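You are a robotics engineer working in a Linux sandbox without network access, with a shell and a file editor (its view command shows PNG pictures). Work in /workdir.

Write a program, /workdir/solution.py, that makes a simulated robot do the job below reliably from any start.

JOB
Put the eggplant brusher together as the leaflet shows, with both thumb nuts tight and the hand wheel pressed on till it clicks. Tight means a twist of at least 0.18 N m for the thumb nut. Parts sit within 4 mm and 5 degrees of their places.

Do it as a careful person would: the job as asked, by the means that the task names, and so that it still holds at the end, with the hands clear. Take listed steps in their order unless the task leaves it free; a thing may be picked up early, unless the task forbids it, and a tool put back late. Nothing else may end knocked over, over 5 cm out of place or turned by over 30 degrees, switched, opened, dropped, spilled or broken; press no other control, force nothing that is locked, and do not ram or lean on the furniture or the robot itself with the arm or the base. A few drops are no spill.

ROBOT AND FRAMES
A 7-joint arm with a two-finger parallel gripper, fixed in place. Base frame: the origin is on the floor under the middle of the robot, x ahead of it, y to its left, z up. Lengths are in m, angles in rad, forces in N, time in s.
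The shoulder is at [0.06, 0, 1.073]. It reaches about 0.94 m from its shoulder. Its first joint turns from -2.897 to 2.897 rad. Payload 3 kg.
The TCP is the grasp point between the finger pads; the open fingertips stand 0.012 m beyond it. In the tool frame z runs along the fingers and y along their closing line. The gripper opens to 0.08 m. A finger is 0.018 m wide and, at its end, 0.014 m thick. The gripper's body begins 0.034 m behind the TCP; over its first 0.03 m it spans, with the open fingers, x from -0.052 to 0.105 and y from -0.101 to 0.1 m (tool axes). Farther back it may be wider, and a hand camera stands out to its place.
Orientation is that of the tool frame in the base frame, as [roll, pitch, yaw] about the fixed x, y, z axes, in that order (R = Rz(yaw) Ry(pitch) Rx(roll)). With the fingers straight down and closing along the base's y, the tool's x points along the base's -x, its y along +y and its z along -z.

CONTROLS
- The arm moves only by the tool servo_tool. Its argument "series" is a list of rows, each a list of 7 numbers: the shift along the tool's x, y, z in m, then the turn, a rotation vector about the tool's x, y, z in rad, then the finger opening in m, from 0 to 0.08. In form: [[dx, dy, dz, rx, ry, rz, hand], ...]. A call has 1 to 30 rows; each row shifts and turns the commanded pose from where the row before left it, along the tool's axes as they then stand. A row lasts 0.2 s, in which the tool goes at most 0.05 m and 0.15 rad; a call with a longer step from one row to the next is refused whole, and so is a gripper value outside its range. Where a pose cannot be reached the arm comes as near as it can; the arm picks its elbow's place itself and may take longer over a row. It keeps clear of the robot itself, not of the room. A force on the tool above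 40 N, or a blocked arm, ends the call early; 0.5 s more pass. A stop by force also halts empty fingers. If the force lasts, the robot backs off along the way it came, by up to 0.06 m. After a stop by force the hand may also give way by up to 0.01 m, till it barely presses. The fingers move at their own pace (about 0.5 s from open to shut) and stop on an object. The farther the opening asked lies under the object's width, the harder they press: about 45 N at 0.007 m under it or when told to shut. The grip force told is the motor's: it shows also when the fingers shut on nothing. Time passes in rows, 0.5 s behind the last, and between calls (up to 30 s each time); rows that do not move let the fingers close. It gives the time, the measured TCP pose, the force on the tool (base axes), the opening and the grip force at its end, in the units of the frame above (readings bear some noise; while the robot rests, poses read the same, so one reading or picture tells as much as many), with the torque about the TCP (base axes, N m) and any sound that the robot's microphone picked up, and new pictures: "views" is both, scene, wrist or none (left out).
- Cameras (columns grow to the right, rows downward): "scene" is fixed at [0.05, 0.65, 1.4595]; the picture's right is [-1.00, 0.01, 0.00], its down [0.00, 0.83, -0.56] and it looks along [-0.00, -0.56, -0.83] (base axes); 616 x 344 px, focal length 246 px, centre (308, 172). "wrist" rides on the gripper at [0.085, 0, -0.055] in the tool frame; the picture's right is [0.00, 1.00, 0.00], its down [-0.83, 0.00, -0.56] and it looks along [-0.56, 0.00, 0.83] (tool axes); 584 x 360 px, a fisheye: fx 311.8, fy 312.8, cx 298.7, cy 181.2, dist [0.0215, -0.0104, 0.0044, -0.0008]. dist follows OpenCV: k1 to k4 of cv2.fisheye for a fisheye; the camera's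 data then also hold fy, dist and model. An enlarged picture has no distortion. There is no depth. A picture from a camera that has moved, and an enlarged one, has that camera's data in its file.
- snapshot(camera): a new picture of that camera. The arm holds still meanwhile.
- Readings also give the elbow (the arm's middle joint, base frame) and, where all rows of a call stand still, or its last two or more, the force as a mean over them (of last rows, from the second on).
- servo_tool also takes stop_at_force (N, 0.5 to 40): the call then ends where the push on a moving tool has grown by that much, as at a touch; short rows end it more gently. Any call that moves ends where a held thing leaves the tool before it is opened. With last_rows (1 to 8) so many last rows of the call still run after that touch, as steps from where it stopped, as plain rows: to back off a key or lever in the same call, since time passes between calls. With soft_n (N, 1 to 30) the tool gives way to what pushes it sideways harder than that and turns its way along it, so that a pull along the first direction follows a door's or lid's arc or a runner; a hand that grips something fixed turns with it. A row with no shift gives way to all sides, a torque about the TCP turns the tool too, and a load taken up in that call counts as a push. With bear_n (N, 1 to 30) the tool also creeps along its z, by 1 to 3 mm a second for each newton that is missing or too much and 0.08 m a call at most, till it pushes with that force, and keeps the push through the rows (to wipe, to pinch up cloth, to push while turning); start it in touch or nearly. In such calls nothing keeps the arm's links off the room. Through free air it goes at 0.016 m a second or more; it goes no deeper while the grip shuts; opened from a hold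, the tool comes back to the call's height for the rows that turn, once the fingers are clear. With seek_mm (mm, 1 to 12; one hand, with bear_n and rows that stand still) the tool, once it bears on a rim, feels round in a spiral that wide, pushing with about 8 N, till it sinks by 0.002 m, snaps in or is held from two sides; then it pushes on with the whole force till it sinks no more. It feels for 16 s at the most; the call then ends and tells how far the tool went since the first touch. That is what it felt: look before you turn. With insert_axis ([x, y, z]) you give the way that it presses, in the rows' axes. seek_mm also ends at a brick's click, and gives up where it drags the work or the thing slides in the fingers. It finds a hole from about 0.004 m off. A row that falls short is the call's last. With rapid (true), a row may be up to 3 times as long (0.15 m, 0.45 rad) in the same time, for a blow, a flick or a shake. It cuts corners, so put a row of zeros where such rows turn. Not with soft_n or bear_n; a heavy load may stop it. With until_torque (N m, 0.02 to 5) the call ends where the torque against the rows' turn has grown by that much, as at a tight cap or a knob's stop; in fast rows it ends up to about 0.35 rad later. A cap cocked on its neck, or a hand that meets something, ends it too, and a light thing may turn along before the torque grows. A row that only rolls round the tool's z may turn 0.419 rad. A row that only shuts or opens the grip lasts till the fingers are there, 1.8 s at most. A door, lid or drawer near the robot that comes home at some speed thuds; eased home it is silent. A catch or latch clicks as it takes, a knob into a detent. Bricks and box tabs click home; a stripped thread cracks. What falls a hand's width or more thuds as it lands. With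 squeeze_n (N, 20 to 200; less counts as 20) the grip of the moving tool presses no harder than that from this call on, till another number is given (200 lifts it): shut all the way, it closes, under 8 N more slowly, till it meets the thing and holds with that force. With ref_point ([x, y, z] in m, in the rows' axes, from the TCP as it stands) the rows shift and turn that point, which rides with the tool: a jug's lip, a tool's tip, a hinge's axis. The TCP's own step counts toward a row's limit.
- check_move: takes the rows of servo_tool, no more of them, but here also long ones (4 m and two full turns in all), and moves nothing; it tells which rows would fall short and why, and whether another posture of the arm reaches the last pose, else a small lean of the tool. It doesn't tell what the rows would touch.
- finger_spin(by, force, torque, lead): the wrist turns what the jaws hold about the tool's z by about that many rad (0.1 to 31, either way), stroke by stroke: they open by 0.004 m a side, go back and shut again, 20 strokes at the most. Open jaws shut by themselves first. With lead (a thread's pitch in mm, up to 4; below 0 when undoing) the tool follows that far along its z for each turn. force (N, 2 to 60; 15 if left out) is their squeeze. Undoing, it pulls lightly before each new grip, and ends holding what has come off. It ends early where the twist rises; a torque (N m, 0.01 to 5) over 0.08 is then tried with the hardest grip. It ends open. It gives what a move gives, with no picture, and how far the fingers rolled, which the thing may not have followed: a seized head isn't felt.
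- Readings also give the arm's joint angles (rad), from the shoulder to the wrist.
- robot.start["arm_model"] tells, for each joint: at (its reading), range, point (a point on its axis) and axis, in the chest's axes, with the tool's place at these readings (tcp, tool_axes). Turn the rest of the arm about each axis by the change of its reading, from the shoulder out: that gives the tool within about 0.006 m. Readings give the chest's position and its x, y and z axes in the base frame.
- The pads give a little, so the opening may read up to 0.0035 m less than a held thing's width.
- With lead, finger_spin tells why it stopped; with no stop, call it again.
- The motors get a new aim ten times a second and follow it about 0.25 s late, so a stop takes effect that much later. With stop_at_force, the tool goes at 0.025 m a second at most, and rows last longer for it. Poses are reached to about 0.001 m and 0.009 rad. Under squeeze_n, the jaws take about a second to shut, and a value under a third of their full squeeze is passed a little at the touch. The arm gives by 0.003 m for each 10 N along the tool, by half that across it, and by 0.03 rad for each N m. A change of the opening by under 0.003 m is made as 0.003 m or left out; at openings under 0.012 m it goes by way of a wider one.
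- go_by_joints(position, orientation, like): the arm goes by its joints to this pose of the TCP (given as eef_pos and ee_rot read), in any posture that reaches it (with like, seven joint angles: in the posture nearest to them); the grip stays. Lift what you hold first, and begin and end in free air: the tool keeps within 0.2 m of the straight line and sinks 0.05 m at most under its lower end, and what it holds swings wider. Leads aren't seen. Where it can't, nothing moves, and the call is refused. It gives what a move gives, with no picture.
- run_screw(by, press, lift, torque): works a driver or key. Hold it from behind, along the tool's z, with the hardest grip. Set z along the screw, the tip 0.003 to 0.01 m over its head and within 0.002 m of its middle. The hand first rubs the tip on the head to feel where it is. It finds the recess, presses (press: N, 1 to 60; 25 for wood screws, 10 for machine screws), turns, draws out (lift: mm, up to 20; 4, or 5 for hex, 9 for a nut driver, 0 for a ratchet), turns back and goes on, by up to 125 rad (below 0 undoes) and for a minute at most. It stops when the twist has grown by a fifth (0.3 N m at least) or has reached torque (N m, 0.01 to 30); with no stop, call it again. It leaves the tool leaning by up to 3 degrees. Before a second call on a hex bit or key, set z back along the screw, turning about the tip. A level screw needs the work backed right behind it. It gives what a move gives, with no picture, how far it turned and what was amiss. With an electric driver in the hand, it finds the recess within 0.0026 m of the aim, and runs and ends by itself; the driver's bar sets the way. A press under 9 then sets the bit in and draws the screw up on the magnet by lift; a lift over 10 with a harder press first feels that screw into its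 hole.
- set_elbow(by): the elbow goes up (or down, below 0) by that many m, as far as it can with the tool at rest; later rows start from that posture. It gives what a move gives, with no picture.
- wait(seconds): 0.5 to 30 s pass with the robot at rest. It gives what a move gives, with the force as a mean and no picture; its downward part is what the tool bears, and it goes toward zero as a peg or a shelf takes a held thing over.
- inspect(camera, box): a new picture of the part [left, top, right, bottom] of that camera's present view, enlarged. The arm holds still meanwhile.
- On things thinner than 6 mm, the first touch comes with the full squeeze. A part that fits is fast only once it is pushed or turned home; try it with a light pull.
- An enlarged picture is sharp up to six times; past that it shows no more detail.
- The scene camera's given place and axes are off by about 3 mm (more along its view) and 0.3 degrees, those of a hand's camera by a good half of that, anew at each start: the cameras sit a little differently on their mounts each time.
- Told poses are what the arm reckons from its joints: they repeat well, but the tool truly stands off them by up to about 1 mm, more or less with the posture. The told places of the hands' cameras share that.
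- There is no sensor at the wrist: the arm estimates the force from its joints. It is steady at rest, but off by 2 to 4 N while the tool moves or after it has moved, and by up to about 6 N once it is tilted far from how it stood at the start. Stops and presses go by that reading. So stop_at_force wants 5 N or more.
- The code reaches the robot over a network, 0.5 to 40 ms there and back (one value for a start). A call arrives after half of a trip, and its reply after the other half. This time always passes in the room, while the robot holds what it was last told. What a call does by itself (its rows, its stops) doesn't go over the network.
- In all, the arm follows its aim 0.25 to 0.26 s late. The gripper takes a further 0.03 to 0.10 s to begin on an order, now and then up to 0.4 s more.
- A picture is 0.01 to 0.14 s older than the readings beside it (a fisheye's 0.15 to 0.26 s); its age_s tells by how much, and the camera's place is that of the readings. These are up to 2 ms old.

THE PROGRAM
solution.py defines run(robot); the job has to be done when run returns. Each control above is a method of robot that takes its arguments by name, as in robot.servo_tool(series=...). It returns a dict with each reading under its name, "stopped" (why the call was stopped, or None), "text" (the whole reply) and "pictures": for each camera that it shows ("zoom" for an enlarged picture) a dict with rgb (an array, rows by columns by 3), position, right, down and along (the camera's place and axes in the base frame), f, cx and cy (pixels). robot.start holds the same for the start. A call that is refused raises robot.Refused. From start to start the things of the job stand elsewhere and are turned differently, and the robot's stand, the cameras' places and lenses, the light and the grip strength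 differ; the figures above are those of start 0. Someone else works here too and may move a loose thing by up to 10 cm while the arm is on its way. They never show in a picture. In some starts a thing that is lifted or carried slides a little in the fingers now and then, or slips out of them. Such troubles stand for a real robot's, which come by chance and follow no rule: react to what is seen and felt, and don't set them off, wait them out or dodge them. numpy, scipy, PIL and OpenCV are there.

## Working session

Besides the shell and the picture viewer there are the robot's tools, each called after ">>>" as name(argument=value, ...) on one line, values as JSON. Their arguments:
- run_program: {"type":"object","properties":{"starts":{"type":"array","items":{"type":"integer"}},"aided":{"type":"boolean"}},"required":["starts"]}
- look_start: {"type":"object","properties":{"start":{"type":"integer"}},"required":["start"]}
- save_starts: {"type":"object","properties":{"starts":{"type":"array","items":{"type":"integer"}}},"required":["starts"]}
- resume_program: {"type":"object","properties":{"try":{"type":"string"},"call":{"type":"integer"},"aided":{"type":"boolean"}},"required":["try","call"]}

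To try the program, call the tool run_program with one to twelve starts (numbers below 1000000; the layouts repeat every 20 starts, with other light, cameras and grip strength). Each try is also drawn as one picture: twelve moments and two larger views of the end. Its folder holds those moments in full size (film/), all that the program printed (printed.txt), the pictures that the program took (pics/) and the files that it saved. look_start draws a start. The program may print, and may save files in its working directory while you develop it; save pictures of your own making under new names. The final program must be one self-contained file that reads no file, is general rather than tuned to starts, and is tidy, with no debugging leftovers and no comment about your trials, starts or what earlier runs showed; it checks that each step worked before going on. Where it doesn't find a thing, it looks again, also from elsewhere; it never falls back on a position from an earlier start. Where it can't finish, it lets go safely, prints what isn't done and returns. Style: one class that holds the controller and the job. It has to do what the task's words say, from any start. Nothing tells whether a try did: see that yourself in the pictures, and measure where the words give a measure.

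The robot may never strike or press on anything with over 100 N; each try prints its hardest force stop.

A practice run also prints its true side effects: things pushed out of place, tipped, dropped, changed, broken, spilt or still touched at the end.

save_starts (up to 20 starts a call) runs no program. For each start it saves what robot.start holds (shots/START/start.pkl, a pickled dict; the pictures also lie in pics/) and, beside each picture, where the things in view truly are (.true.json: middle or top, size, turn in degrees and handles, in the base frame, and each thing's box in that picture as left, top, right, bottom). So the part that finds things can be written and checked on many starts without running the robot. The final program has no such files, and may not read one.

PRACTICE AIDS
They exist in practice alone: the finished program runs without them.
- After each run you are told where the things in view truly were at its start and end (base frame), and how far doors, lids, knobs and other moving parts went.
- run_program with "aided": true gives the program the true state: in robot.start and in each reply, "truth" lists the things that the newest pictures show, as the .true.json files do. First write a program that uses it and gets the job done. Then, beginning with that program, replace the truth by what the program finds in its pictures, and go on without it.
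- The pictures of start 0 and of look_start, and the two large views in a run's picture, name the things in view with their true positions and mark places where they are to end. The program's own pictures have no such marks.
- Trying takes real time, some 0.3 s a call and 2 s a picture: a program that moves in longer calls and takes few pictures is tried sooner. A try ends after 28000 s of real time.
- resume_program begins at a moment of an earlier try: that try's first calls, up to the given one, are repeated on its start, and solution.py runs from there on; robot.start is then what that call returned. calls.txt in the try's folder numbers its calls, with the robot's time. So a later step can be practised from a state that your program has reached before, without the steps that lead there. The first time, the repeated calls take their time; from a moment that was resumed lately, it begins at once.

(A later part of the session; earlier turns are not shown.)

>>> run_program(starts=[444,445,446,447,448,449,450,451,452,453,454,455])

```text
start 444: the program ran to its end; ended at 1021 s after 457 calls; force stops 0; side effects: none; picture: runs/069_start444/film.png
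truly, at the start (base frame, m): brusher frame middle [0.619, 0.496, 0.791], turned -54.0 degrees; dirt pan middle [0.742, 0.324, 0.751], turned -42.0 degrees; drive brush middle [0.444, 0.636, 0.769], turned -41.0 degrees; short brush middle [0.485, 0.58, 0.769], turned -41.0 degrees; bearing keeper middle [0.453, 0.354, 0.758], turned 122.0 degrees; bearing keeper middle [0.493, 0.275, 0.758], turned 18.0 degrees; splash guard middle [0.551, 0.286, 0.79], turned -46.0 degrees; thumb nut middle [0.335, 0.483, 0.748], turned -141.0 degrees; thumb nut middle [0.693, 0.242, 0.748], turned -36.0 degrees; hand wheel middle [0.601, 0.184, 0.775], turned -136.0 degrees; fittings board middle [0.513, 0.28, 0.752], turned -46.0 degrees
truly, at the end (base frame, m): brusher frame middle [0.59, 0.491, 0.791], turned -45.0 degrees; dirt pan middle [0.591, 0.491, 0.761], turned -45.0 degrees; drive brush middle [0.581, 0.46, 0.801], turned -135.0 degrees; short brush middle [0.612, 0.511, 0.801], turned -135.0 degrees; bearing keeper middle [0.653, 0.429, 0.817], turned -45.0 degrees; bearing keeper middle [0.529, 0.552, 0.817], turned -45.0 degrees; splash guard middle [0.633, 0.534, 0.812], turned 135.0 degrees; thumb nut middle [0.529, 0.552, 0.835], turned 15.0 degrees; thumb nut middle [0.652, 0.429, 0.835], turned 123.0 degrees; hand wheel middle [0.653, 0.389, 0.801], turned -135.0 degrees; brusher leaflet middle [0.719, 0.703, 0.873], turned -42.0 degrees; roller rest middle [0.459, 0.602, 0.747], turned -41.0 degrees; fittings board middle [0.513, 0.281, 0.752], turned -46.0 degrees; seed packet middle [0.347, 0.706, 0.749], turned -48.0 degrees
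truly, parts that move: brown mailer right inner wall turns from 90 (shut) to 0 (open) degrees: -0 at the start, -0 to -0 on the way, -0 at the end; brown mailer right wall top turns from 90 (shut) to 0 (open) degrees: -0 at the start, -0 to -0 on the way, -0 at the end; brown mailer right back ear turns from 90 (shut) to 0 (open) degrees: 0 at the start, 0 to 0 on the way, 0 at the end; brown mailer right front ear turns from 90 (shut) to 0 (open) degrees: -0 at the start, -0 to -0 on the way, -0 at the end
The dirt pan is in place.
The drive brush is in place.
The short brush is in place.
The right keeper is in place.
The left keeper is in place.
The right thumb nut is in place.
The left thumb nut is in place.
The hand wheel is in place.
The splash guard is in place.
The brusher is assembled.

start 445: the program ran to its end; ended at 1368 s after 630 calls; force stops 0; side effects: none; picture: runs/069_start445/film.png
truly, at the start (base frame, m): brusher frame middle [0.639, 0.369, 0.791], turned -50.0 degrees; dirt pan middle [0.78, 0.231, 0.751], turned 148.0 degrees; drive brush middle [0.451, 0.511, 0.769], turned -38.0 degrees; short brush middle [0.495, 0.456, 0.769], turned -38.0 degrees; bearing keeper middle [0.385, 0.33, 0.75], turned -88.0 degrees; bearing keeper middle [0.533, 0.332, 0.749], turned -117.0 degrees; splash guard middle [0.605, 0.195, 0.79], turned -45.0 degrees; thumb nut middle [0.566, 0.085, 0.748], turned -140.0 degrees; thumb nut middle [0.703, 0.052, 0.748], turned 55.0 degrees; hand wheel middle [0.657, 0.094, 0.775], turned -135.0 degrees
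truly, at the end (base frame, m): brusher frame middle [0.711, 0.344, 0.791], turned -43.0 degrees; dirt pan middle [0.711, 0.344, 0.761], turned -43.0 degrees; drive brush middle [0.701, 0.313, 0.801], turned -133.0 degrees; short brush middle [0.729, 0.366, 0.801], turned -133.0 degrees; bearing keeper middle [0.774, 0.285, 0.817], turned 138.0 degrees; bearing keeper middle [0.648, 0.403, 0.817], turned -43.0 degrees; splash guard middle [0.751, 0.388, 0.812], turned 137.0 degrees; thumb nut middle [0.774, 0.285, 0.835], turned 18.0 degrees; thumb nut middle [0.647, 0.403, 0.835], turned -149.0 degrees; hand wheel middle [0.776, 0.244, 0.801], turned -133.0 degrees; brusher leaflet middle [0.763, 0.595, 0.873], turned -55.0 degrees; fittings board middle [0.568, 0.189, 0.752], turned -45.0 degrees; roller rest middle [0.468, 0.478, 0.747], turned -38.0 degrees; light switch rocker middle [1.076, 0.529, 1.243], turned to 7.0 degrees (shut -7.0, open 7.0); second light switch rocker middle [1.095, 0.51, 1.243], turned to 7.0 degrees (shut -7.0, open 7.0)
truly, parts that move: light switch rocker turns from -7 (shut) to 7 (open) degrees: 7 at the start, 7 to 7 on the way, 7 at the end; brown mailer right inner wall turns from 90 (shut) to 0 (open) degrees: -0 at the start, -0 to -0 on the way, -0 at the end; brown mailer right wall top turns from 90 (shut) to 0 (open) degrees: -0 at the start, -0 to -0 on the way, -0 at the end; brown mailer right outer wall turns from 90 (shut) to 0 (open) degrees: -0 at the start, -0 to -0 on the way, -0 at the end; brown mailer right back ear turns from 90 (shut) to 0 (open) degrees: 0 at the start, 0 to 0 on the way, 0 at the end; brown mailer right lid wing turns from 90 (shut) to 0 (open) degrees: 0 at the start, 0 to 0 on the way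, 0 at the end; second light switch rocker turns from -7 (shut) to 7 (open) degrees: 7 at the start, 7 to 7 on the way, 7 at the end
The dirt pan is in place.
The drive brush is in place.
The short brush is in place.
The right keeper is in place.
the keeper has been moved
the hand fell short of its aim
the keeper is not where it was
the keeper can't be brought to lie so that it can be taken
the keeper can't be brought to lie so that it can be taken
the fingers missed the keeper
the keeper is not where it was
The left keeper is in place.
The right thumb nut is in place.
The left thumb nut is in place.
The hand wheel is in place.
The splash guard is in place.
The brusher is assembled.

start 446: the program ran to its end; ended at 998 s after 442 calls; force stops 0; side effects: none; picture: runs/069_start446/film.png
truly, at the start (base frame, m): brusher frame middle [0.435, -0.549, 0.791], turned -134.0 degrees; dirt pan middle [0.278, -0.684, 0.751], turned -49.0 degrees; drive brush middle [0.536, -0.355, 0.769], turned -136.0 degrees; short brush middle [0.476, -0.391, 0.769], turned -136.0 degrees; bearing keeper middle [0.228, -0.386, 0.758], turned 141.0 degrees; bearing keeper middle [0.536, -0.27, 0.75], turned -135.0 degrees; splash guard middle [0.205, -0.486, 0.79], turned -135.0 degrees; thumb nut middle [0.406, -0.252, 0.748], turned 129.0 degrees; thumb nut middle [0.22, -0.554, 0.748], turned 31.0 degrees; hand wheel middle [0.105, -0.538, 0.775], turned 135.0 degrees; seed packet middle [0.544, -0.185, 0.749], turned -131.0 degrees; roller rest middle [0.501, -0.367, 0.747], turned -136.0 degrees; seed packet middle [0.636, -0.276, 0.749], turned -138.0 degrees; brown mailer right inner wall middle [0.623, -0.141, 0.741], turned to -0.0 degrees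 (shut 90.0, open 0.0); brown mailer right wall top middle [0.646, -0.117, 0.741], turned to -0.0 degrees (shut 90.0, open 0.0); brown mailer right outer wall middle [0.67, -0.093, 0.741], turned to -0.0 degrees (shut 90.0, open 0.0)
truly, at the end (base frame, m): brusher frame middle [0.435, -0.548, 0.791], turned -134.0 degrees; dirt pan middle [0.434, -0.547, 0.761], turned -134.0 degrees; drive brush middle [0.404, -0.538, 0.801], turned 136.0 degrees; short brush middle [0.456, -0.568, 0.801], turned -44.0 degrees; bearing keeper middle [0.496, -0.486, 0.817], turned -134.0 degrees; bearing keeper middle [0.374, -0.61, 0.817], turned 46.0 degrees; splash guard middle [0.478, -0.59, 0.812], turned 46.0 degrees; thumb nut middle [0.374, -0.61, 0.835], turned -171.0 degrees; thumb nut middle [0.495, -0.485, 0.835], turned 100.0 degrees; hand wheel middle [0.333, -0.611, 0.801], turned 136.0 degrees; brusher leaflet middle [0.572, -0.696, 0.873], turned -132.0 degrees; roller rest middle [0.501, -0.367, 0.747], turned -136.0 degrees; fittings board middle [0.199, -0.449, 0.752], turned -135.0 degrees; seed packet middle [0.636, -0.276, 0.749], turned -138.0 degrees; light switch rocker middle [0.564, -0.969, 1.243], turned to 7.0 degrees (shut -7.0, open 7.0)
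truly, parts that move: brown mailer right inner wall turns from 90 (shut) to 0 (open) degrees: -0 at the start, -0 to -0 on the way, -0 at the end; brown mailer right wall top turns from 90 (shut) to 0 (open) degrees: -0 at the start, -0 to -0 on the way, -0 at the end; brown mailer right outer wall turns from 90 (shut) to 0 (open) degrees: -0 at the start, -0 to -0 on the way, -0 at the end; light switch rocker turns from -7 (shut) to 7 (open) degrees: 7 at the start, 7 to 7 on the way, 7 at the end; second light switch rocker turns from -7 (shut) to 7 (open) degrees: 7 at the start, 7 to 7 on the way, 7 at the end; brown mailer right front ear turns from 90 (shut) to 0 (open) degrees: -0 at the start, -0 to -0 on the way, -0 at the end; brown mailer right lid wing turns from 90 (shut) to 0 (open) degrees: 0 at the start, 0 to 0 on the way, 0 at the end; brown mailer right back ear turns from 90 (shut) to 0 (open) degrees: 0 at the start, 0 to 0 on the way, 0 at the end
The dirt pan is in place.
The drive brush is in place.
The short brush is in place.
The right keeper is in place.
The left keeper is in place.
The right thumb nut is in place.
the nut has been moved
the nut is not where it was
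The left thumb nut is in place.
The hand wheel is in place.
The splash guard is in place.
The brusher is assembled.

start 447: the program ran to its end; ended at 995 s after 435 calls; force stops 0; side effects: none; picture: runs/069_start447/film.png
truly, at the start (base frame, m): brusher frame middle [0.706, -0.111, 0.791], turned -85.0 degrees; dirt pan middle [0.736, -0.292, 0.751], turned -164.0 degrees; drive brush middle [0.711, 0.125, 0.769], turned -107.0 degrees; short brush middle [0.677, 0.064, 0.769], turned -107.0 degrees; bearing keeper middle [0.514, 0.077, 0.75], turned 13.0 degrees; bearing keeper middle [0.579, -0.079, 0.758], turned 1.0 degrees; splash guard middle [0.589, -0.213, 0.79], turned -89.0 degrees; thumb nut middle [0.458, -0.139, 0.748], turned 20.0 degrees; thumb nut middle [0.475, -0.256, 0.748], turned 67.0 degrees; hand wheel middle [0.556, -0.322, 0.775], turned -179.0 degrees; seed packet middle [0.565, 0.254, 0.749], turned -86.0 degrees; brown mailer right inner wall middle [0.59, 0.341, 0.741], turned to -0.0 degrees (shut 90.0, open 0.0); brown mailer right wall top middle [0.59, 0.374, 0.741], turned to -0.0 degrees (shut 90.0, open 0.0); brown mailer right front ear middle [0.512, 0.421, 0.741], turned to -0.0 degrees (shut 90.0, open 0.0); brown mailer right outer wall middle [0.59, 0.408, 0.741], turned to -0.0 degrees (shut 90.0, open 0.0); seed packet middle [0.695, 0.254, 0.749], turned -93.0 degrees
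truly, at the end (base frame, m): brusher frame middle [0.706, -0.111, 0.791], turned -85.0 degrees; dirt pan middle [0.707, -0.111, 0.761], turned -85.0 degrees; drive brush middle [0.678, -0.127, 0.801], turned -176.0 degrees; short brush middle [0.735, -0.109, 0.801], turned -176.0 degrees; bearing keeper middle [0.714, -0.198, 0.817], turned 94.0 degrees; bearing keeper middle [0.7, -0.025, 0.817], turned 94.0 degrees; splash guard middle [0.766, -0.106, 0.812], turned 94.0 degrees; thumb nut middle [0.699, -0.024, 0.835], turned 134.0 degrees; thumb nut middle [0.713, -0.198, 0.835], turned 96.0 degrees; hand wheel middle [0.686, -0.229, 0.801], turned -176.0 degrees; brusher leaflet middle [0.941, -0.027, 0.873], turned -90.0 degrees; roller rest middle [0.687, 0.097, 0.747], turned -106.0 degrees; fittings board middle [0.558, -0.192, 0.752], turned -89.0 degrees
truly, parts that move: brown mailer right inner wall turns from 90 (shut) to 0 (open) degrees: -0 at the start, -0 to -0 on the way, -0 at the end; brown mailer right wall top turns from 90 (shut) to 0 (open) degrees: -0 at the start, -0 to -0 on the way, -0 at the end; brown mailer right front ear turns from 90 (shut) to 0 (open) degrees: -0 at the start, -0 to -0 on the way, -0 at the end; brown mailer right outer wall turns from 90 (shut) to 0 (open) degrees: -0 at the start, -0 to -0 on the way, -0 at the end
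The dirt pan is in place.
The drive brush is in place.
The short brush is in place.
The right keeper is in place.
The left keeper is in place.
The right thumb nut is in place.
The left thumb nut is in place.
The hand wheel is in place.
The splash guard is in place.
The brusher is assembled.

start 448: the program ran to its end; ended at 1143 s after 505 calls; force stops 0; side effects: none; picture: runs/069_start448/film.png
truly, at the start (base frame, m): brusher frame middle [0.605, 0.487, 0.791], turned -51.0 degrees; dirt pan middle [0.754, 0.364, 0.751], turned 56.0 degrees; drive brush middle [0.431, 0.673, 0.769], turned -43.0 degrees; short brush middle [0.471, 0.616, 0.769], turned -43.0 degrees; bearing keeper middle [0.517, 0.239, 0.754], turned 80.0 degrees; bearing keeper middle [0.346, 0.546, 0.75], turned 22.0 degrees; splash guard middle [0.576, 0.284, 0.79], turned -47.0 degrees; thumb nut middle [0.592, 0.341, 0.748], turned 29.0 degrees; thumb nut middle [0.354, 0.37, 0.748], turned -127.0 degrees; hand wheel middle [0.624, 0.181, 0.775], turned -137.0 degrees; seed packet middle [0.255, 0.614, 0.749], turned -41.0 degrees; brown mailer right front ear middle [0.1, 0.695, 0.741], turned to -0.0 degrees (shut 90.0, open 0.0); brown mailer right inner wall middle [0.211, 0.694, 0.741], turned to -0.0 degrees (shut 90.0, open 0.0); brown mailer right wall top middle [0.188, 0.717, 0.741], turned to -0.0 degrees (shut 90.0, open 0.0); brown mailer right outer wall middle [0.164, 0.741, 0.741], turned to -0.0 degrees (shut 90.0, open 0.0); brown mailer front wall middle [0.031, 0.762, 0.741], turned to 0.0 degrees (shut 90.0, open 0.0)
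truly, at the end (base frame, m): brusher frame middle [0.587, 0.499, 0.791], turned -44.0 degrees; dirt pan middle [0.587, 0.499, 0.761], turned -44.0 degrees; drive brush middle [0.578, 0.468, 0.801], turned -134.0 degrees; short brush middle [0.608, 0.519, 0.801], turned -134.0 degrees; bearing keeper middle [0.524, 0.558, 0.817], turned 136.0 degrees; bearing keeper middle [0.65, 0.439, 0.817], turned -44.0 degrees; splash guard middle [0.629, 0.542, 0.812], turned 136.0 degrees; thumb nut middle [0.524, 0.559, 0.835], turned 40.0 degrees; thumb nut middle [0.65, 0.438, 0.835], turned -34.0 degrees; hand wheel middle [0.651, 0.398, 0.801], turned -134.0 degrees; brusher leaflet middle [0.792, 0.615, 0.873], turned -41.0 degrees; roller rest middle [0.446, 0.639, 0.747], turned -43.0 degrees; fittings board middle [0.539, 0.279, 0.752], turned -47.0 degrees; seed packet middle [0.347, 0.706, 0.749], turned -48.0 degrees
truly, parts that move: brown mailer right front ear turns from 90 (shut) to 0 (open) degrees: -0 at the start, -0 to -0 on the way, -0 at the end; brown mailer right inner wall turns from 90 (shut) to 0 (open) degrees: -0 at the start, -0 to -0 on the way, -0 at the end; brown mailer right wall top turns from 90 (shut) to 0 (open) degrees: -0 at the start, -0 to -0 on the way, -0 at the end; brown mailer right outer wall turns from 90 (shut) to 0 (open) degrees: -0 at the start, -0 to -0 on the way, -0 at the end; brown mailer front wall turns from 90 (shut) to 0 (open) degrees: 0 at the start, 0 to 0 on the way, 0 at the end; brown mailer right back ear turns from 90 (shut) to 0 (open) degrees: 0 at the start, 0 to 0 on the way, 0 at the end
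The dirt pan is in place.
The drive brush is in place.
The short brush is in place.
The right keeper is in place.
The left keeper is in place.
The right thumb nut is in place.
The left thumb nut is in place.
The hand wheel is in place.
The splash guard is in place.
The brusher is assembled.

start 449: the program ran to its end; ended at 995 s after 431 calls; force stops 0; side effects: none; picture: runs/069_start449/film.png
truly, at the start (base frame, m): brusher frame middle [0.591, 0.4, 0.791], turned 126.0 degrees; dirt pan middle [0.737, 0.248, 0.751], turned 47.0 degrees; drive brush middle [0.421, 0.548, 0.769], turned -41.0 degrees; short brush middle [0.462, 0.492, 0.769], turned -41.0 degrees; bearing keeper middle [0.447, 0.292, 0.758], turned 46.0 degrees; bearing keeper middle [0.483, 0.329, 0.758], turned 46.0 degrees; splash guard middle [0.585, 0.241, 0.79], turned -44.0 degrees; thumb nut middle [0.321, 0.381, 0.748], turned 144.0 degrees; thumb nut middle [0.591, 0.181, 0.756], turned 172.0 degrees; hand wheel middle [0.638, 0.141, 0.775], turned -134.0 degrees; roller rest middle [0.436, 0.515, 0.747], turned -41.0 degrees; seed packet middle [0.255, 0.544, 0.749], turned -41.0 degrees; seed packet middle [0.347, 0.636, 0.749], turned -48.0 degrees; fittings board middle [0.547, 0.234, 0.752], turned -44.0 degrees; brown mailer right inner wall middle [0.211, 0.623, 0.741], turned to -0.0 degrees (shut 90.0, open 0.0); brown mailer right wall top middle [0.188, 0.646, 0.741], turned to -0.0 degrees (shut 90.0, open 0.0)
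truly, at the end (base frame, m): brusher frame middle [0.591, 0.4, 0.791], turned 126.0 degrees; dirt pan middle [0.592, 0.401, 0.761], turned 127.0 degrees; drive brush middle [0.606, 0.429, 0.801], turned 36.0 degrees; short brush middle [0.568, 0.383, 0.801], turned 36.0 degrees; bearing keeper middle [0.54, 0.471, 0.817], turned -54.0 degrees; bearing keeper middle [0.643, 0.33, 0.817], turned -53.0 degrees; splash guard middle [0.543, 0.364, 0.812], turned -54.0 degrees; thumb nut middle [0.539, 0.47, 0.835], turned 108.0 degrees; thumb nut middle [0.643, 0.33, 0.835], turned 132.0 degrees; hand wheel middle [0.546, 0.511, 0.801], turned 36.0 degrees; fittings board middle [0.547, 0.234, 0.752], turned -44.0 degrees; roller rest middle [0.436, 0.514, 0.747], turned -41.0 degrees; brusher leaflet middle [0.729, 0.644, 0.873], turned -41.0 degrees; seed packet middle [0.347, 0.636, 0.749], turned -48.0 degrees; seed packet middle [0.255, 0.544, 0.749], turned -41.0 degrees
truly, parts that move: brown mailer right inner wall turns from 90 (shut) to 0 (open) degrees: -0 at the start, -0 to -0 on the way, -0 at the end; brown mailer right wall top turns from 90 (shut) to 0 (open) degrees: -0 at the start, -0 to -0 on the way, -0 at the end; brown mailer right outer wall turns from 90 (shut) to 0 (open) degrees: -0 at the start, -0 to -0 on the way, -0 at the end; brown mailer right front ear turns from 90 (shut) to 0 (open) degrees: -0 at the start, -0 to -0 on the way, -0 at the end
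The dirt pan is in place.
The drive brush is in place.
The short brush is in place.
The right keeper is in place.
The left keeper is in place.
The right thumb nut is in place.
The left thumb nut is in place.
The hand wheel is in place.
The splash guard is in place.
The brusher is assembled.

start 450: the program ran to its end; ended at 1084 s after 475 calls; force stops 0; side effects: none; picture: runs/069_start450/film.png
truly, at the start (base frame, m): brusher frame middle [0.625, -0.172, 0.791], turned -169.0 degrees; dirt pan middle [0.581, -0.362, 0.751], turned 175.0 degrees; drive brush middle [0.592, 0.044, 0.769], turned -94.0 degrees; short brush middle [0.572, -0.023, 0.769], turned -94.0 degrees; bearing keeper middle [0.39, -0.3, 0.754], turned -166.0 degrees; bearing keeper middle [0.429, -0.126, 0.754], turned 43.0 degrees; splash guard middle [0.47, -0.299, 0.79], turned -89.0 degrees; thumb nut middle [0.407, -0.04, 0.748], turned -31.0 degrees; thumb nut middle [0.744, -0.433, 0.748], turned 155.0 degrees; hand wheel middle [0.438, -0.408, 0.775], turned -179.0 degrees; roller rest middle [0.574, 0.012, 0.747], turned -94.0 degrees; seed packet middle [0.595, 0.154, 0.749], turned -93.0 degrees; seed packet middle [0.465, 0.154, 0.749], turned -86.0 degrees; brown mailer right inner wall middle [0.49, 0.241, 0.741], turned to -0.0 degrees (shut 90.0, open 0.0); brown mailer right wall top middle [0.49, 0.274, 0.741], turned to -0.0 degrees (shut 90.0, open 0.0)
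truly, at the end (base frame, m): brusher frame middle [0.624, -0.171, 0.791], turned -169.0 degrees; dirt pan middle [0.625, -0.172, 0.761], turned 11.0 degrees; drive brush middle [0.605, -0.145, 0.801], turned 101.0 degrees; short brush middle [0.63, -0.2, 0.801], turned 101.0 degrees; bearing keeper middle [0.71, -0.154, 0.817], turned -169.0 degrees; bearing keeper middle [0.539, -0.187, 0.817], turned -169.0 degrees; splash guard middle [0.636, -0.23, 0.812], turned 11.0 degrees; thumb nut middle [0.539, -0.188, 0.835], turned 2.0 degrees; thumb nut middle [0.71, -0.155, 0.835], turned -162.0 degrees; hand wheel middle [0.505, -0.164, 0.801], turned -79.0 degrees; brusher leaflet middle [0.88, -0.162, 0.873], turned -100.0 degrees; fittings board middle [0.438, -0.278, 0.752], turned -89.0 degrees; roller rest middle [0.574, 0.011, 0.747], turned -94.0 degrees
truly, parts that move: brown mailer right inner wall turns from 90 (shut) to 0 (open) degrees: -0 at the start, -0 to -0 on the way, -0 at the end; brown mailer right wall top turns from 90 (shut) to 0 (open) degrees: -0 at the start, -0 to -0 on the way, -0 at the end; light switch rocker turns from -7 (shut) to 7 (open) degrees: 7 at the start, 7 to 7 on the way, 7 at the end; brown mailer right back ear turns from 90 (shut) to 0 (open) degrees: 0 at the start, 0 to 0 on the way, 0 at the end; brown mailer right outer wall turns from 90 (shut) to 0 (open) degrees: -0 at the start, -0 to -0 on the way, -0 at the end; brown mailer right lid wing turns from 90 (shut) to 0 (open) degrees: 0 at the start, 0 to 0 on the way, 0 at the end
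the pan has been moved
The dirt pan is in place.
The drive brush is in place.
The short brush is in place.
The right keeper is in place.
The left keeper is in place.
The right thumb nut is in place.
The left thumb nut is in place.
The hand wheel is in place.
The splash guard is in place.
The brusher is assembled.

start 451: the program ran to its end; ended at 1063 s after 468 calls; force stops 0; side effects: none; picture: runs/069_start451/film.png
truly, at the start (base frame, m): brusher frame middle [0.637, 0.353, 0.791], turned -55.0 degrees; dirt pan middle [0.804, 0.259, 0.751], turned -145.0 degrees; drive brush middle [0.468, 0.564, 0.769], turned -41.0 degrees; short brush middle [0.509, 0.507, 0.769], turned -41.0 degrees; bearing keeper middle [0.384, 0.424, 0.75], turned 54.0 degrees; bearing keeper middle [0.498, 0.311, 0.758], turned 55.0 degrees; splash guard middle [0.605, 0.195, 0.79], turned -45.0 degrees; thumb nut middle [0.701, 0.2, 0.748], turned -67.0 degrees; thumb nut middle [0.568, 0.109, 0.749], turned -108.0 degrees; hand wheel middle [0.657, 0.094, 0.775], turned -135.0 degrees; fittings board middle [0.568, 0.189, 0.752], turned -45.0 degrees; seed packet middle [0.291, 0.508, 0.749], turned -41.0 degrees
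truly, at the end (base frame, m): brusher frame middle [0.638, 0.381, 0.791], turned -55.0 degrees; dirt pan middle [0.639, 0.38, 0.761], turned 125.0 degrees; drive brush middle [0.623, 0.352, 0.801], turned -145.0 degrees; short brush middle [0.663, 0.397, 0.801], turned 35.0 degrees; bearing keeper middle [0.689, 0.309, 0.817], turned 126.0 degrees; bearing keeper middle [0.589, 0.451, 0.817], turned -54.0 degrees; splash guard middle [0.689, 0.414, 0.812], turned 125.0 degrees; thumb nut middle [0.589, 0.452, 0.835], turned 79.0 degrees; thumb nut middle [0.688, 0.309, 0.835], turned 35.0 degrees; hand wheel middle [0.681, 0.269, 0.801], turned -145.0 degrees; brusher leaflet middle [0.803, 0.58, 0.873], turned -52.0 degrees; roller rest middle [0.483, 0.53, 0.747], turned -41.0 degrees; fittings board middle [0.568, 0.189, 0.752], turned -45.0 degrees
truly, parts that move: light switch rocker turns from -7 (shut) to 7 (open) degrees: 7 at the start, 7 to 7 on the way, 7 at the end; brown mailer right inner wall turns from 90 (shut) to 0 (open) degrees: -0 at the start, -0 to -0 on the way, -0 at the end; brown mailer right wall top turns from 90 (shut) to 0 (open) degrees: -0 at the start, -0 to -0 on the way, -0 at the end; brown mailer right back ear turns from 90 (shut) to 0 (open) degrees: 0 at the start, 0 to 0 on the way, 0 at the end; brown mailer right outer wall turns from 90 (shut) to 0 (open) degrees: -0 at the start, -0 to -0 on the way, -0 at the end; brown mailer right front ear turns from 90 (shut) to 0 (open) degrees: -0 at the start, -0 to -0 on the way, -0 at the end
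The dirt pan is in place.
The drive brush is in place.
The short brush is in place.
The right keeper is in place.
The left keeper is in place.
The right thumb nut is in place.
The left thumb nut is in place.
The hand wheel is in place.
The splash guard is in place.
The brusher is assembled.

start 452: the program ran to its end; ended at 177 s after 109 calls; force stops 0; side effects: none; picture: runs/069_start452/film.png
truly, at the start (base frame, m): brusher frame middle [0.709, 0.395, 0.791], turned -43.0 degrees; dirt pan middle [0.835, 0.253, 0.751], turned 45.0 degrees; drive brush middle [0.481, 0.563, 0.769], turned -57.0 degrees; short brush middle [0.505, 0.498, 0.769], turned -57.0 degrees; bearing keeper middle [0.529, 0.25, 0.758], turned 22.0 degrees; bearing keeper middle [0.416, 0.371, 0.75], turned -85.0 degrees; splash guard middle [0.639, 0.212, 0.79], turned -42.0 degrees; thumb nut middle [0.498, 0.345, 0.752], turned -133.0 degrees; thumb nut middle [0.693, 0.235, 0.748], turned -116.0 degrees; hand wheel middle [0.696, 0.114, 0.775], turned -132.0 degrees; fittings board middle [0.602, 0.204, 0.752], turned -42.0 degrees
truly, at the end (base frame, m): brusher frame middle [0.709, 0.395, 0.791], turned -43.0 degrees; dirt pan middle [0.905, 0.305, 0.751], turned 46.0 degrees; drive brush middle [0.481, 0.563, 0.769], turned -57.0 degrees; short brush middle [0.505, 0.498, 0.769], turned -57.0 degrees; bearing keeper middle [0.529, 0.25, 0.758], turned 22.0 degrees; bearing keeper middle [0.416, 0.371, 0.75], turned -85.0 degrees; splash guard middle [0.639, 0.212, 0.79], turned -42.0 degrees; thumb nut middle [0.498, 0.345, 0.752], turned -133.0 degrees; thumb nut middle [0.693, 0.235, 0.748], turned -116.0 degrees; hand wheel middle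 [0.696, 0.114, 0.775], turned -132.0 degrees; fittings board middle [0.602, 0.204, 0.752], turned -42.0 degrees; brusher leaflet middle [0.816, 0.626, 0.873], turned -36.0 degrees
truly, parts that move: brown mailer right inner wall turns from 90 (shut) to 0 (open) degrees: -0 at the start, -0 to -0 on the way, -0 at the end
the pan has been moved
the pan can't be brought to lie so that it can be taken
the pan can't be brought to lie so that it can be taken
the pan can't be brought to lie so that it can be taken
the pan can't be brought to lie so that it can be taken
the pan can't be brought to lie so that it can be taken
the pan can't be brought to lie so that it can be taken
the pan can't be brought to lie so that it can be taken
the pan can't be brought to lie so that it can be taken
the pan can't be brought to lie so that it can be taken
Not done: dirt pan, drive brush, short brush, right keeper, left keeper, right thumb nut, left thumb nut, hand wheel, splash guard

start 453: the program ran to its end; ended at 994 s after 451 calls; force stops 0; side effects: none; picture: runs/069_start453/film.png
truly, at the start (base frame, m): brusher frame middle [0.623, 0.424, 0.791], turned -49.0 degrees; dirt pan middle [0.806, 0.333, 0.751], turned 22.0 degrees; drive brush middle [0.433, 0.592, 0.769], turned -52.0 degrees; short brush middle [0.463, 0.529, 0.769], turned -52.0 degrees; bearing keeper middle [0.375, 0.41, 0.75], turned -112.0 degrees; bearing keeper middle [0.498, 0.336, 0.758], turned 62.0 degrees; splash guard middle [0.606, 0.275, 0.79], turned -47.0 degrees; thumb nut middle [0.556, 0.191, 0.748], turned 41.0 degrees; thumb nut middle [0.408, 0.32, 0.748], turned 12.0 degrees; hand wheel middle [0.654, 0.172, 0.775], turned -137.0 degrees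; seed packet middle [0.291, 0.579, 0.749], turned -41.0 degrees; roller rest middle [0.441, 0.556, 0.747], turned -52.0 degrees; fittings board middle [0.569, 0.271, 0.752], turned -47.0 degrees
truly, at the end (base frame, m): brusher frame middle [0.622, 0.424, 0.791], turned -49.0 degrees; dirt pan middle [0.623, 0.424, 0.761], turned 132.0 degrees; drive brush middle [0.61, 0.394, 0.801], turned -139.0 degrees; short brush middle [0.644, 0.443, 0.801], turned 41.0 degrees; bearing keeper middle [0.681, 0.358, 0.817], turned 132.0 degrees; bearing keeper middle [0.565, 0.489, 0.817], turned 131.0 degrees; splash guard middle [0.667, 0.464, 0.812], turned 131.0 degrees; thumb nut middle [0.565, 0.489, 0.835], turned -177.0 degrees; thumb nut middle [0.68, 0.358, 0.835], turned -43.0 degrees; hand wheel middle [0.677, 0.317, 0.801], turned -139.0 degrees; brusher leaflet middle [0.777, 0.646, 0.873], turned -45.0 degrees; fittings board middle [0.569, 0.271, 0.752], turned -47.0 degrees; roller rest middle [0.441, 0.556, 0.747], turned -52.0 degrees; seed packet middle [0.383, 0.671, 0.749], turned -48.0 degrees
truly, parts that move: brown mailer right inner wall turns from 90 (shut) to 0 (open) degrees: -0 at the start, -0 to -0 on the way, -0 at the end; brown mailer right wall top turns from 90 (shut) to 0 (open) degrees: -0 at the start, -0 to -0 on the way, -0 at the end; brown mailer right outer wall turns from 90 (shut) to 0 (open) degrees: -0 at the start, -0 to -0 on the way, -0 at the end; brown mailer right front ear turns from 90 (shut) to 0 (open) degrees: -0 at the start, -0 to -0 on the way, -0 at the end
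the pan has been moved
The dirt pan is in place.
The drive brush is in place.
The short brush is in place.
The right keeper is in place.
The left keeper is in place.
The right thumb nut is in place.
The left thumb nut is in place.
The hand wheel is in place.
The splash guard is in place.
The brusher is assembled.

start 454: the program ran to its end; ended at 1087 s after 501 calls; force stops 0; side effects: none; picture: runs/069_start454/film.png
truly, at the start (base frame, m): brusher frame middle [0.579, 0.355, 0.791], turned -132.0 degrees; dirt pan middle [0.698, 0.218, 0.751], turned -119.0 degrees; drive brush middle [0.382, 0.5, 0.769], turned -33.0 degrees; short brush middle [0.431, 0.45, 0.769], turned -33.0 degrees; bearing keeper middle [0.365, 0.273, 0.754], turned -129.0 degrees; bearing keeper middle [0.442, 0.286, 0.758], turned 44.0 degrees; splash guard middle [0.541, 0.196, 0.79], turned -46.0 degrees; thumb nut middle [0.42, 0.188, 0.748], turned 28.0 degrees; thumb nut middle [0.471, 0.206, 0.756], turned 131.0 degrees; hand wheel middle [0.591, 0.094, 0.775], turned -136.0 degrees; seed packet middle [0.22, 0.508, 0.749], turned -41.0 degrees; brown mailer right inner wall middle [0.176, 0.588, 0.741], turned to -0.0 degrees (shut 90.0, open 0.0); brown mailer right front ear middle [0.065, 0.589, 0.741], turned to -0.0 degrees (shut 90.0, open 0.0); brown mailer right wall top middle [0.153, 0.611, 0.741], turned to -0.0 degrees (shut 90.0, open 0.0); roller rest middle [0.402, 0.469, 0.747], turned -33.0 degrees; seed packet middle [0.312, 0.6, 0.749], turned -48.0 degrees
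truly, at the end (base frame, m): brusher frame middle [0.589, 0.399, 0.791], turned -135.0 degrees; dirt pan middle [0.589, 0.397, 0.761], turned 45.0 degrees; drive brush middle [0.559, 0.409, 0.801], turned 135.0 degrees; short brush middle [0.61, 0.378, 0.801], turned -45.0 degrees; bearing keeper middle [0.529, 0.337, 0.817], turned -134.0 degrees; bearing keeper middle [0.651, 0.46, 0.817], turned 45.0 degrees; splash guard middle [0.632, 0.357, 0.812], turned 46.0 degrees; thumb nut middle [0.528, 0.337, 0.835], turned 91.0 degrees; thumb nut middle [0.65, 0.461, 0.835], turned 55.0 degrees; hand wheel middle [0.487, 0.336, 0.801], turned 135.0 degrees; brusher leaflet middle [0.779, 0.531, 0.873], turned -60.0 degrees; fittings board middle [0.504, 0.19, 0.752], turned -45.0 degrees; roller rest middle [0.402, 0.468, 0.747], turned -33.0 degrees
truly, parts that move: brown mailer right inner wall turns from 90 (shut) to 0 (open) degrees: -0 at the start, -0 to -0 on the way, -0 at the end; brown mailer right front ear turns from 90 (shut) to 0 (open) degrees: -0 at the start, -0 to -0 on the way, -0 at the end; brown mailer right wall top turns from 90 (shut) to 0 (open) degrees: -0 at the start, -0 to -0 on the way, -0 at the end; brown mailer right outer wall turns from 90 (shut) to 0 (open) degrees: -0 at the start, -0 to -0 on the way, -0 at the end
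The dirt pan is in place.
The drive brush is in place.
The short brush is in place.
The right keeper is in place.
The left keeper is in place.
The right thumb nut is in place.
the fingers missed the nut
the nut is not where it was
The left thumb nut is in place.
The hand wheel is in place.
The splash guard is in place.
The brusher is assembled.

start 455: the program ran to its end; ended at 1037 s after 456 calls; force stops 0; side effects: none; picture: runs/069_start455/film.png
truly, at the start (base frame, m): brusher frame middle [0.525, 0.411, 0.791], turned -49.0 degrees; dirt pan middle [0.69, 0.288, 0.751], turned -52.0 degrees; drive brush middle [0.338, 0.556, 0.769], turned -38.0 degrees; short brush middle [0.382, 0.502, 0.769], turned -38.0 degrees; bearing keeper middle [0.404, 0.351, 0.754], turned 29.0 degrees; bearing keeper middle [0.261, 0.414, 0.75], turned -138.0 degrees; splash guard middle [0.499, 0.231, 0.79], turned -45.0 degrees; thumb nut middle [0.606, 0.122, 0.749], turned -95.0 degrees; thumb nut middle [0.435, 0.244, 0.756], turned 169.0 degrees; hand wheel middle [0.551, 0.129, 0.775], turned -135.0 degrees; fittings board middle [0.462, 0.224, 0.752], turned -45.0 degrees
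truly, at the end (base frame, m): brusher frame middle [0.524, 0.411, 0.791], turned -49.0 degrees; dirt pan middle [0.525, 0.411, 0.761], turned -50.0 degrees; drive brush middle [0.511, 0.381, 0.801], turned -139.0 degrees; short brush middle [0.547, 0.429, 0.801], turned 41.0 degrees; bearing keeper middle [0.58, 0.345, 0.817], turned -49.0 degrees; bearing keeper middle [0.467, 0.477, 0.817], turned 131.0 degrees; splash guard middle [0.57, 0.45, 0.812], turned 131.0 degrees; thumb nut middle [0.581, 0.345, 0.835], turned 66.0 degrees; thumb nut middle [0.467, 0.477, 0.835], turned -47.0 degrees; hand wheel middle [0.578, 0.304, 0.801], turned -139.0 degrees; brusher leaflet middle [0.757, 0.572, 0.873], turned -45.0 degrees; roller rest middle [0.355, 0.523, 0.747], turned -38.0 degrees; fittings board middle [0.462, 0.224, 0.752], turned -45.0 degrees; seed packet middle [0.276, 0.636, 0.749], turned -48.0 degrees
truly, parts that move: brown mailer right inner wall turns from 90 (shut) to 0 (open) degrees: -0 at the start, -0 to -0 on the way, -0 at the end; brown mailer right wall top turns from 90 (shut) to 0 (open) degrees: -0 at the start, -0 to -0 on the way, -0 at the end; brown mailer right outer wall turns from 90 (shut) to 0 (open) degrees: -0 at the start, -0 to -0 on the way, -0 at the end
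The dirt pan is in place.
The drive brush is in place.
The short brush is in place.
The right keeper is in place.
The left keeper is in place.
The right thumb nut is in place.
The left thumb nut is in place.
The hand wheel is in place.
The splash guard is in place.
The brusher is assembled.
```

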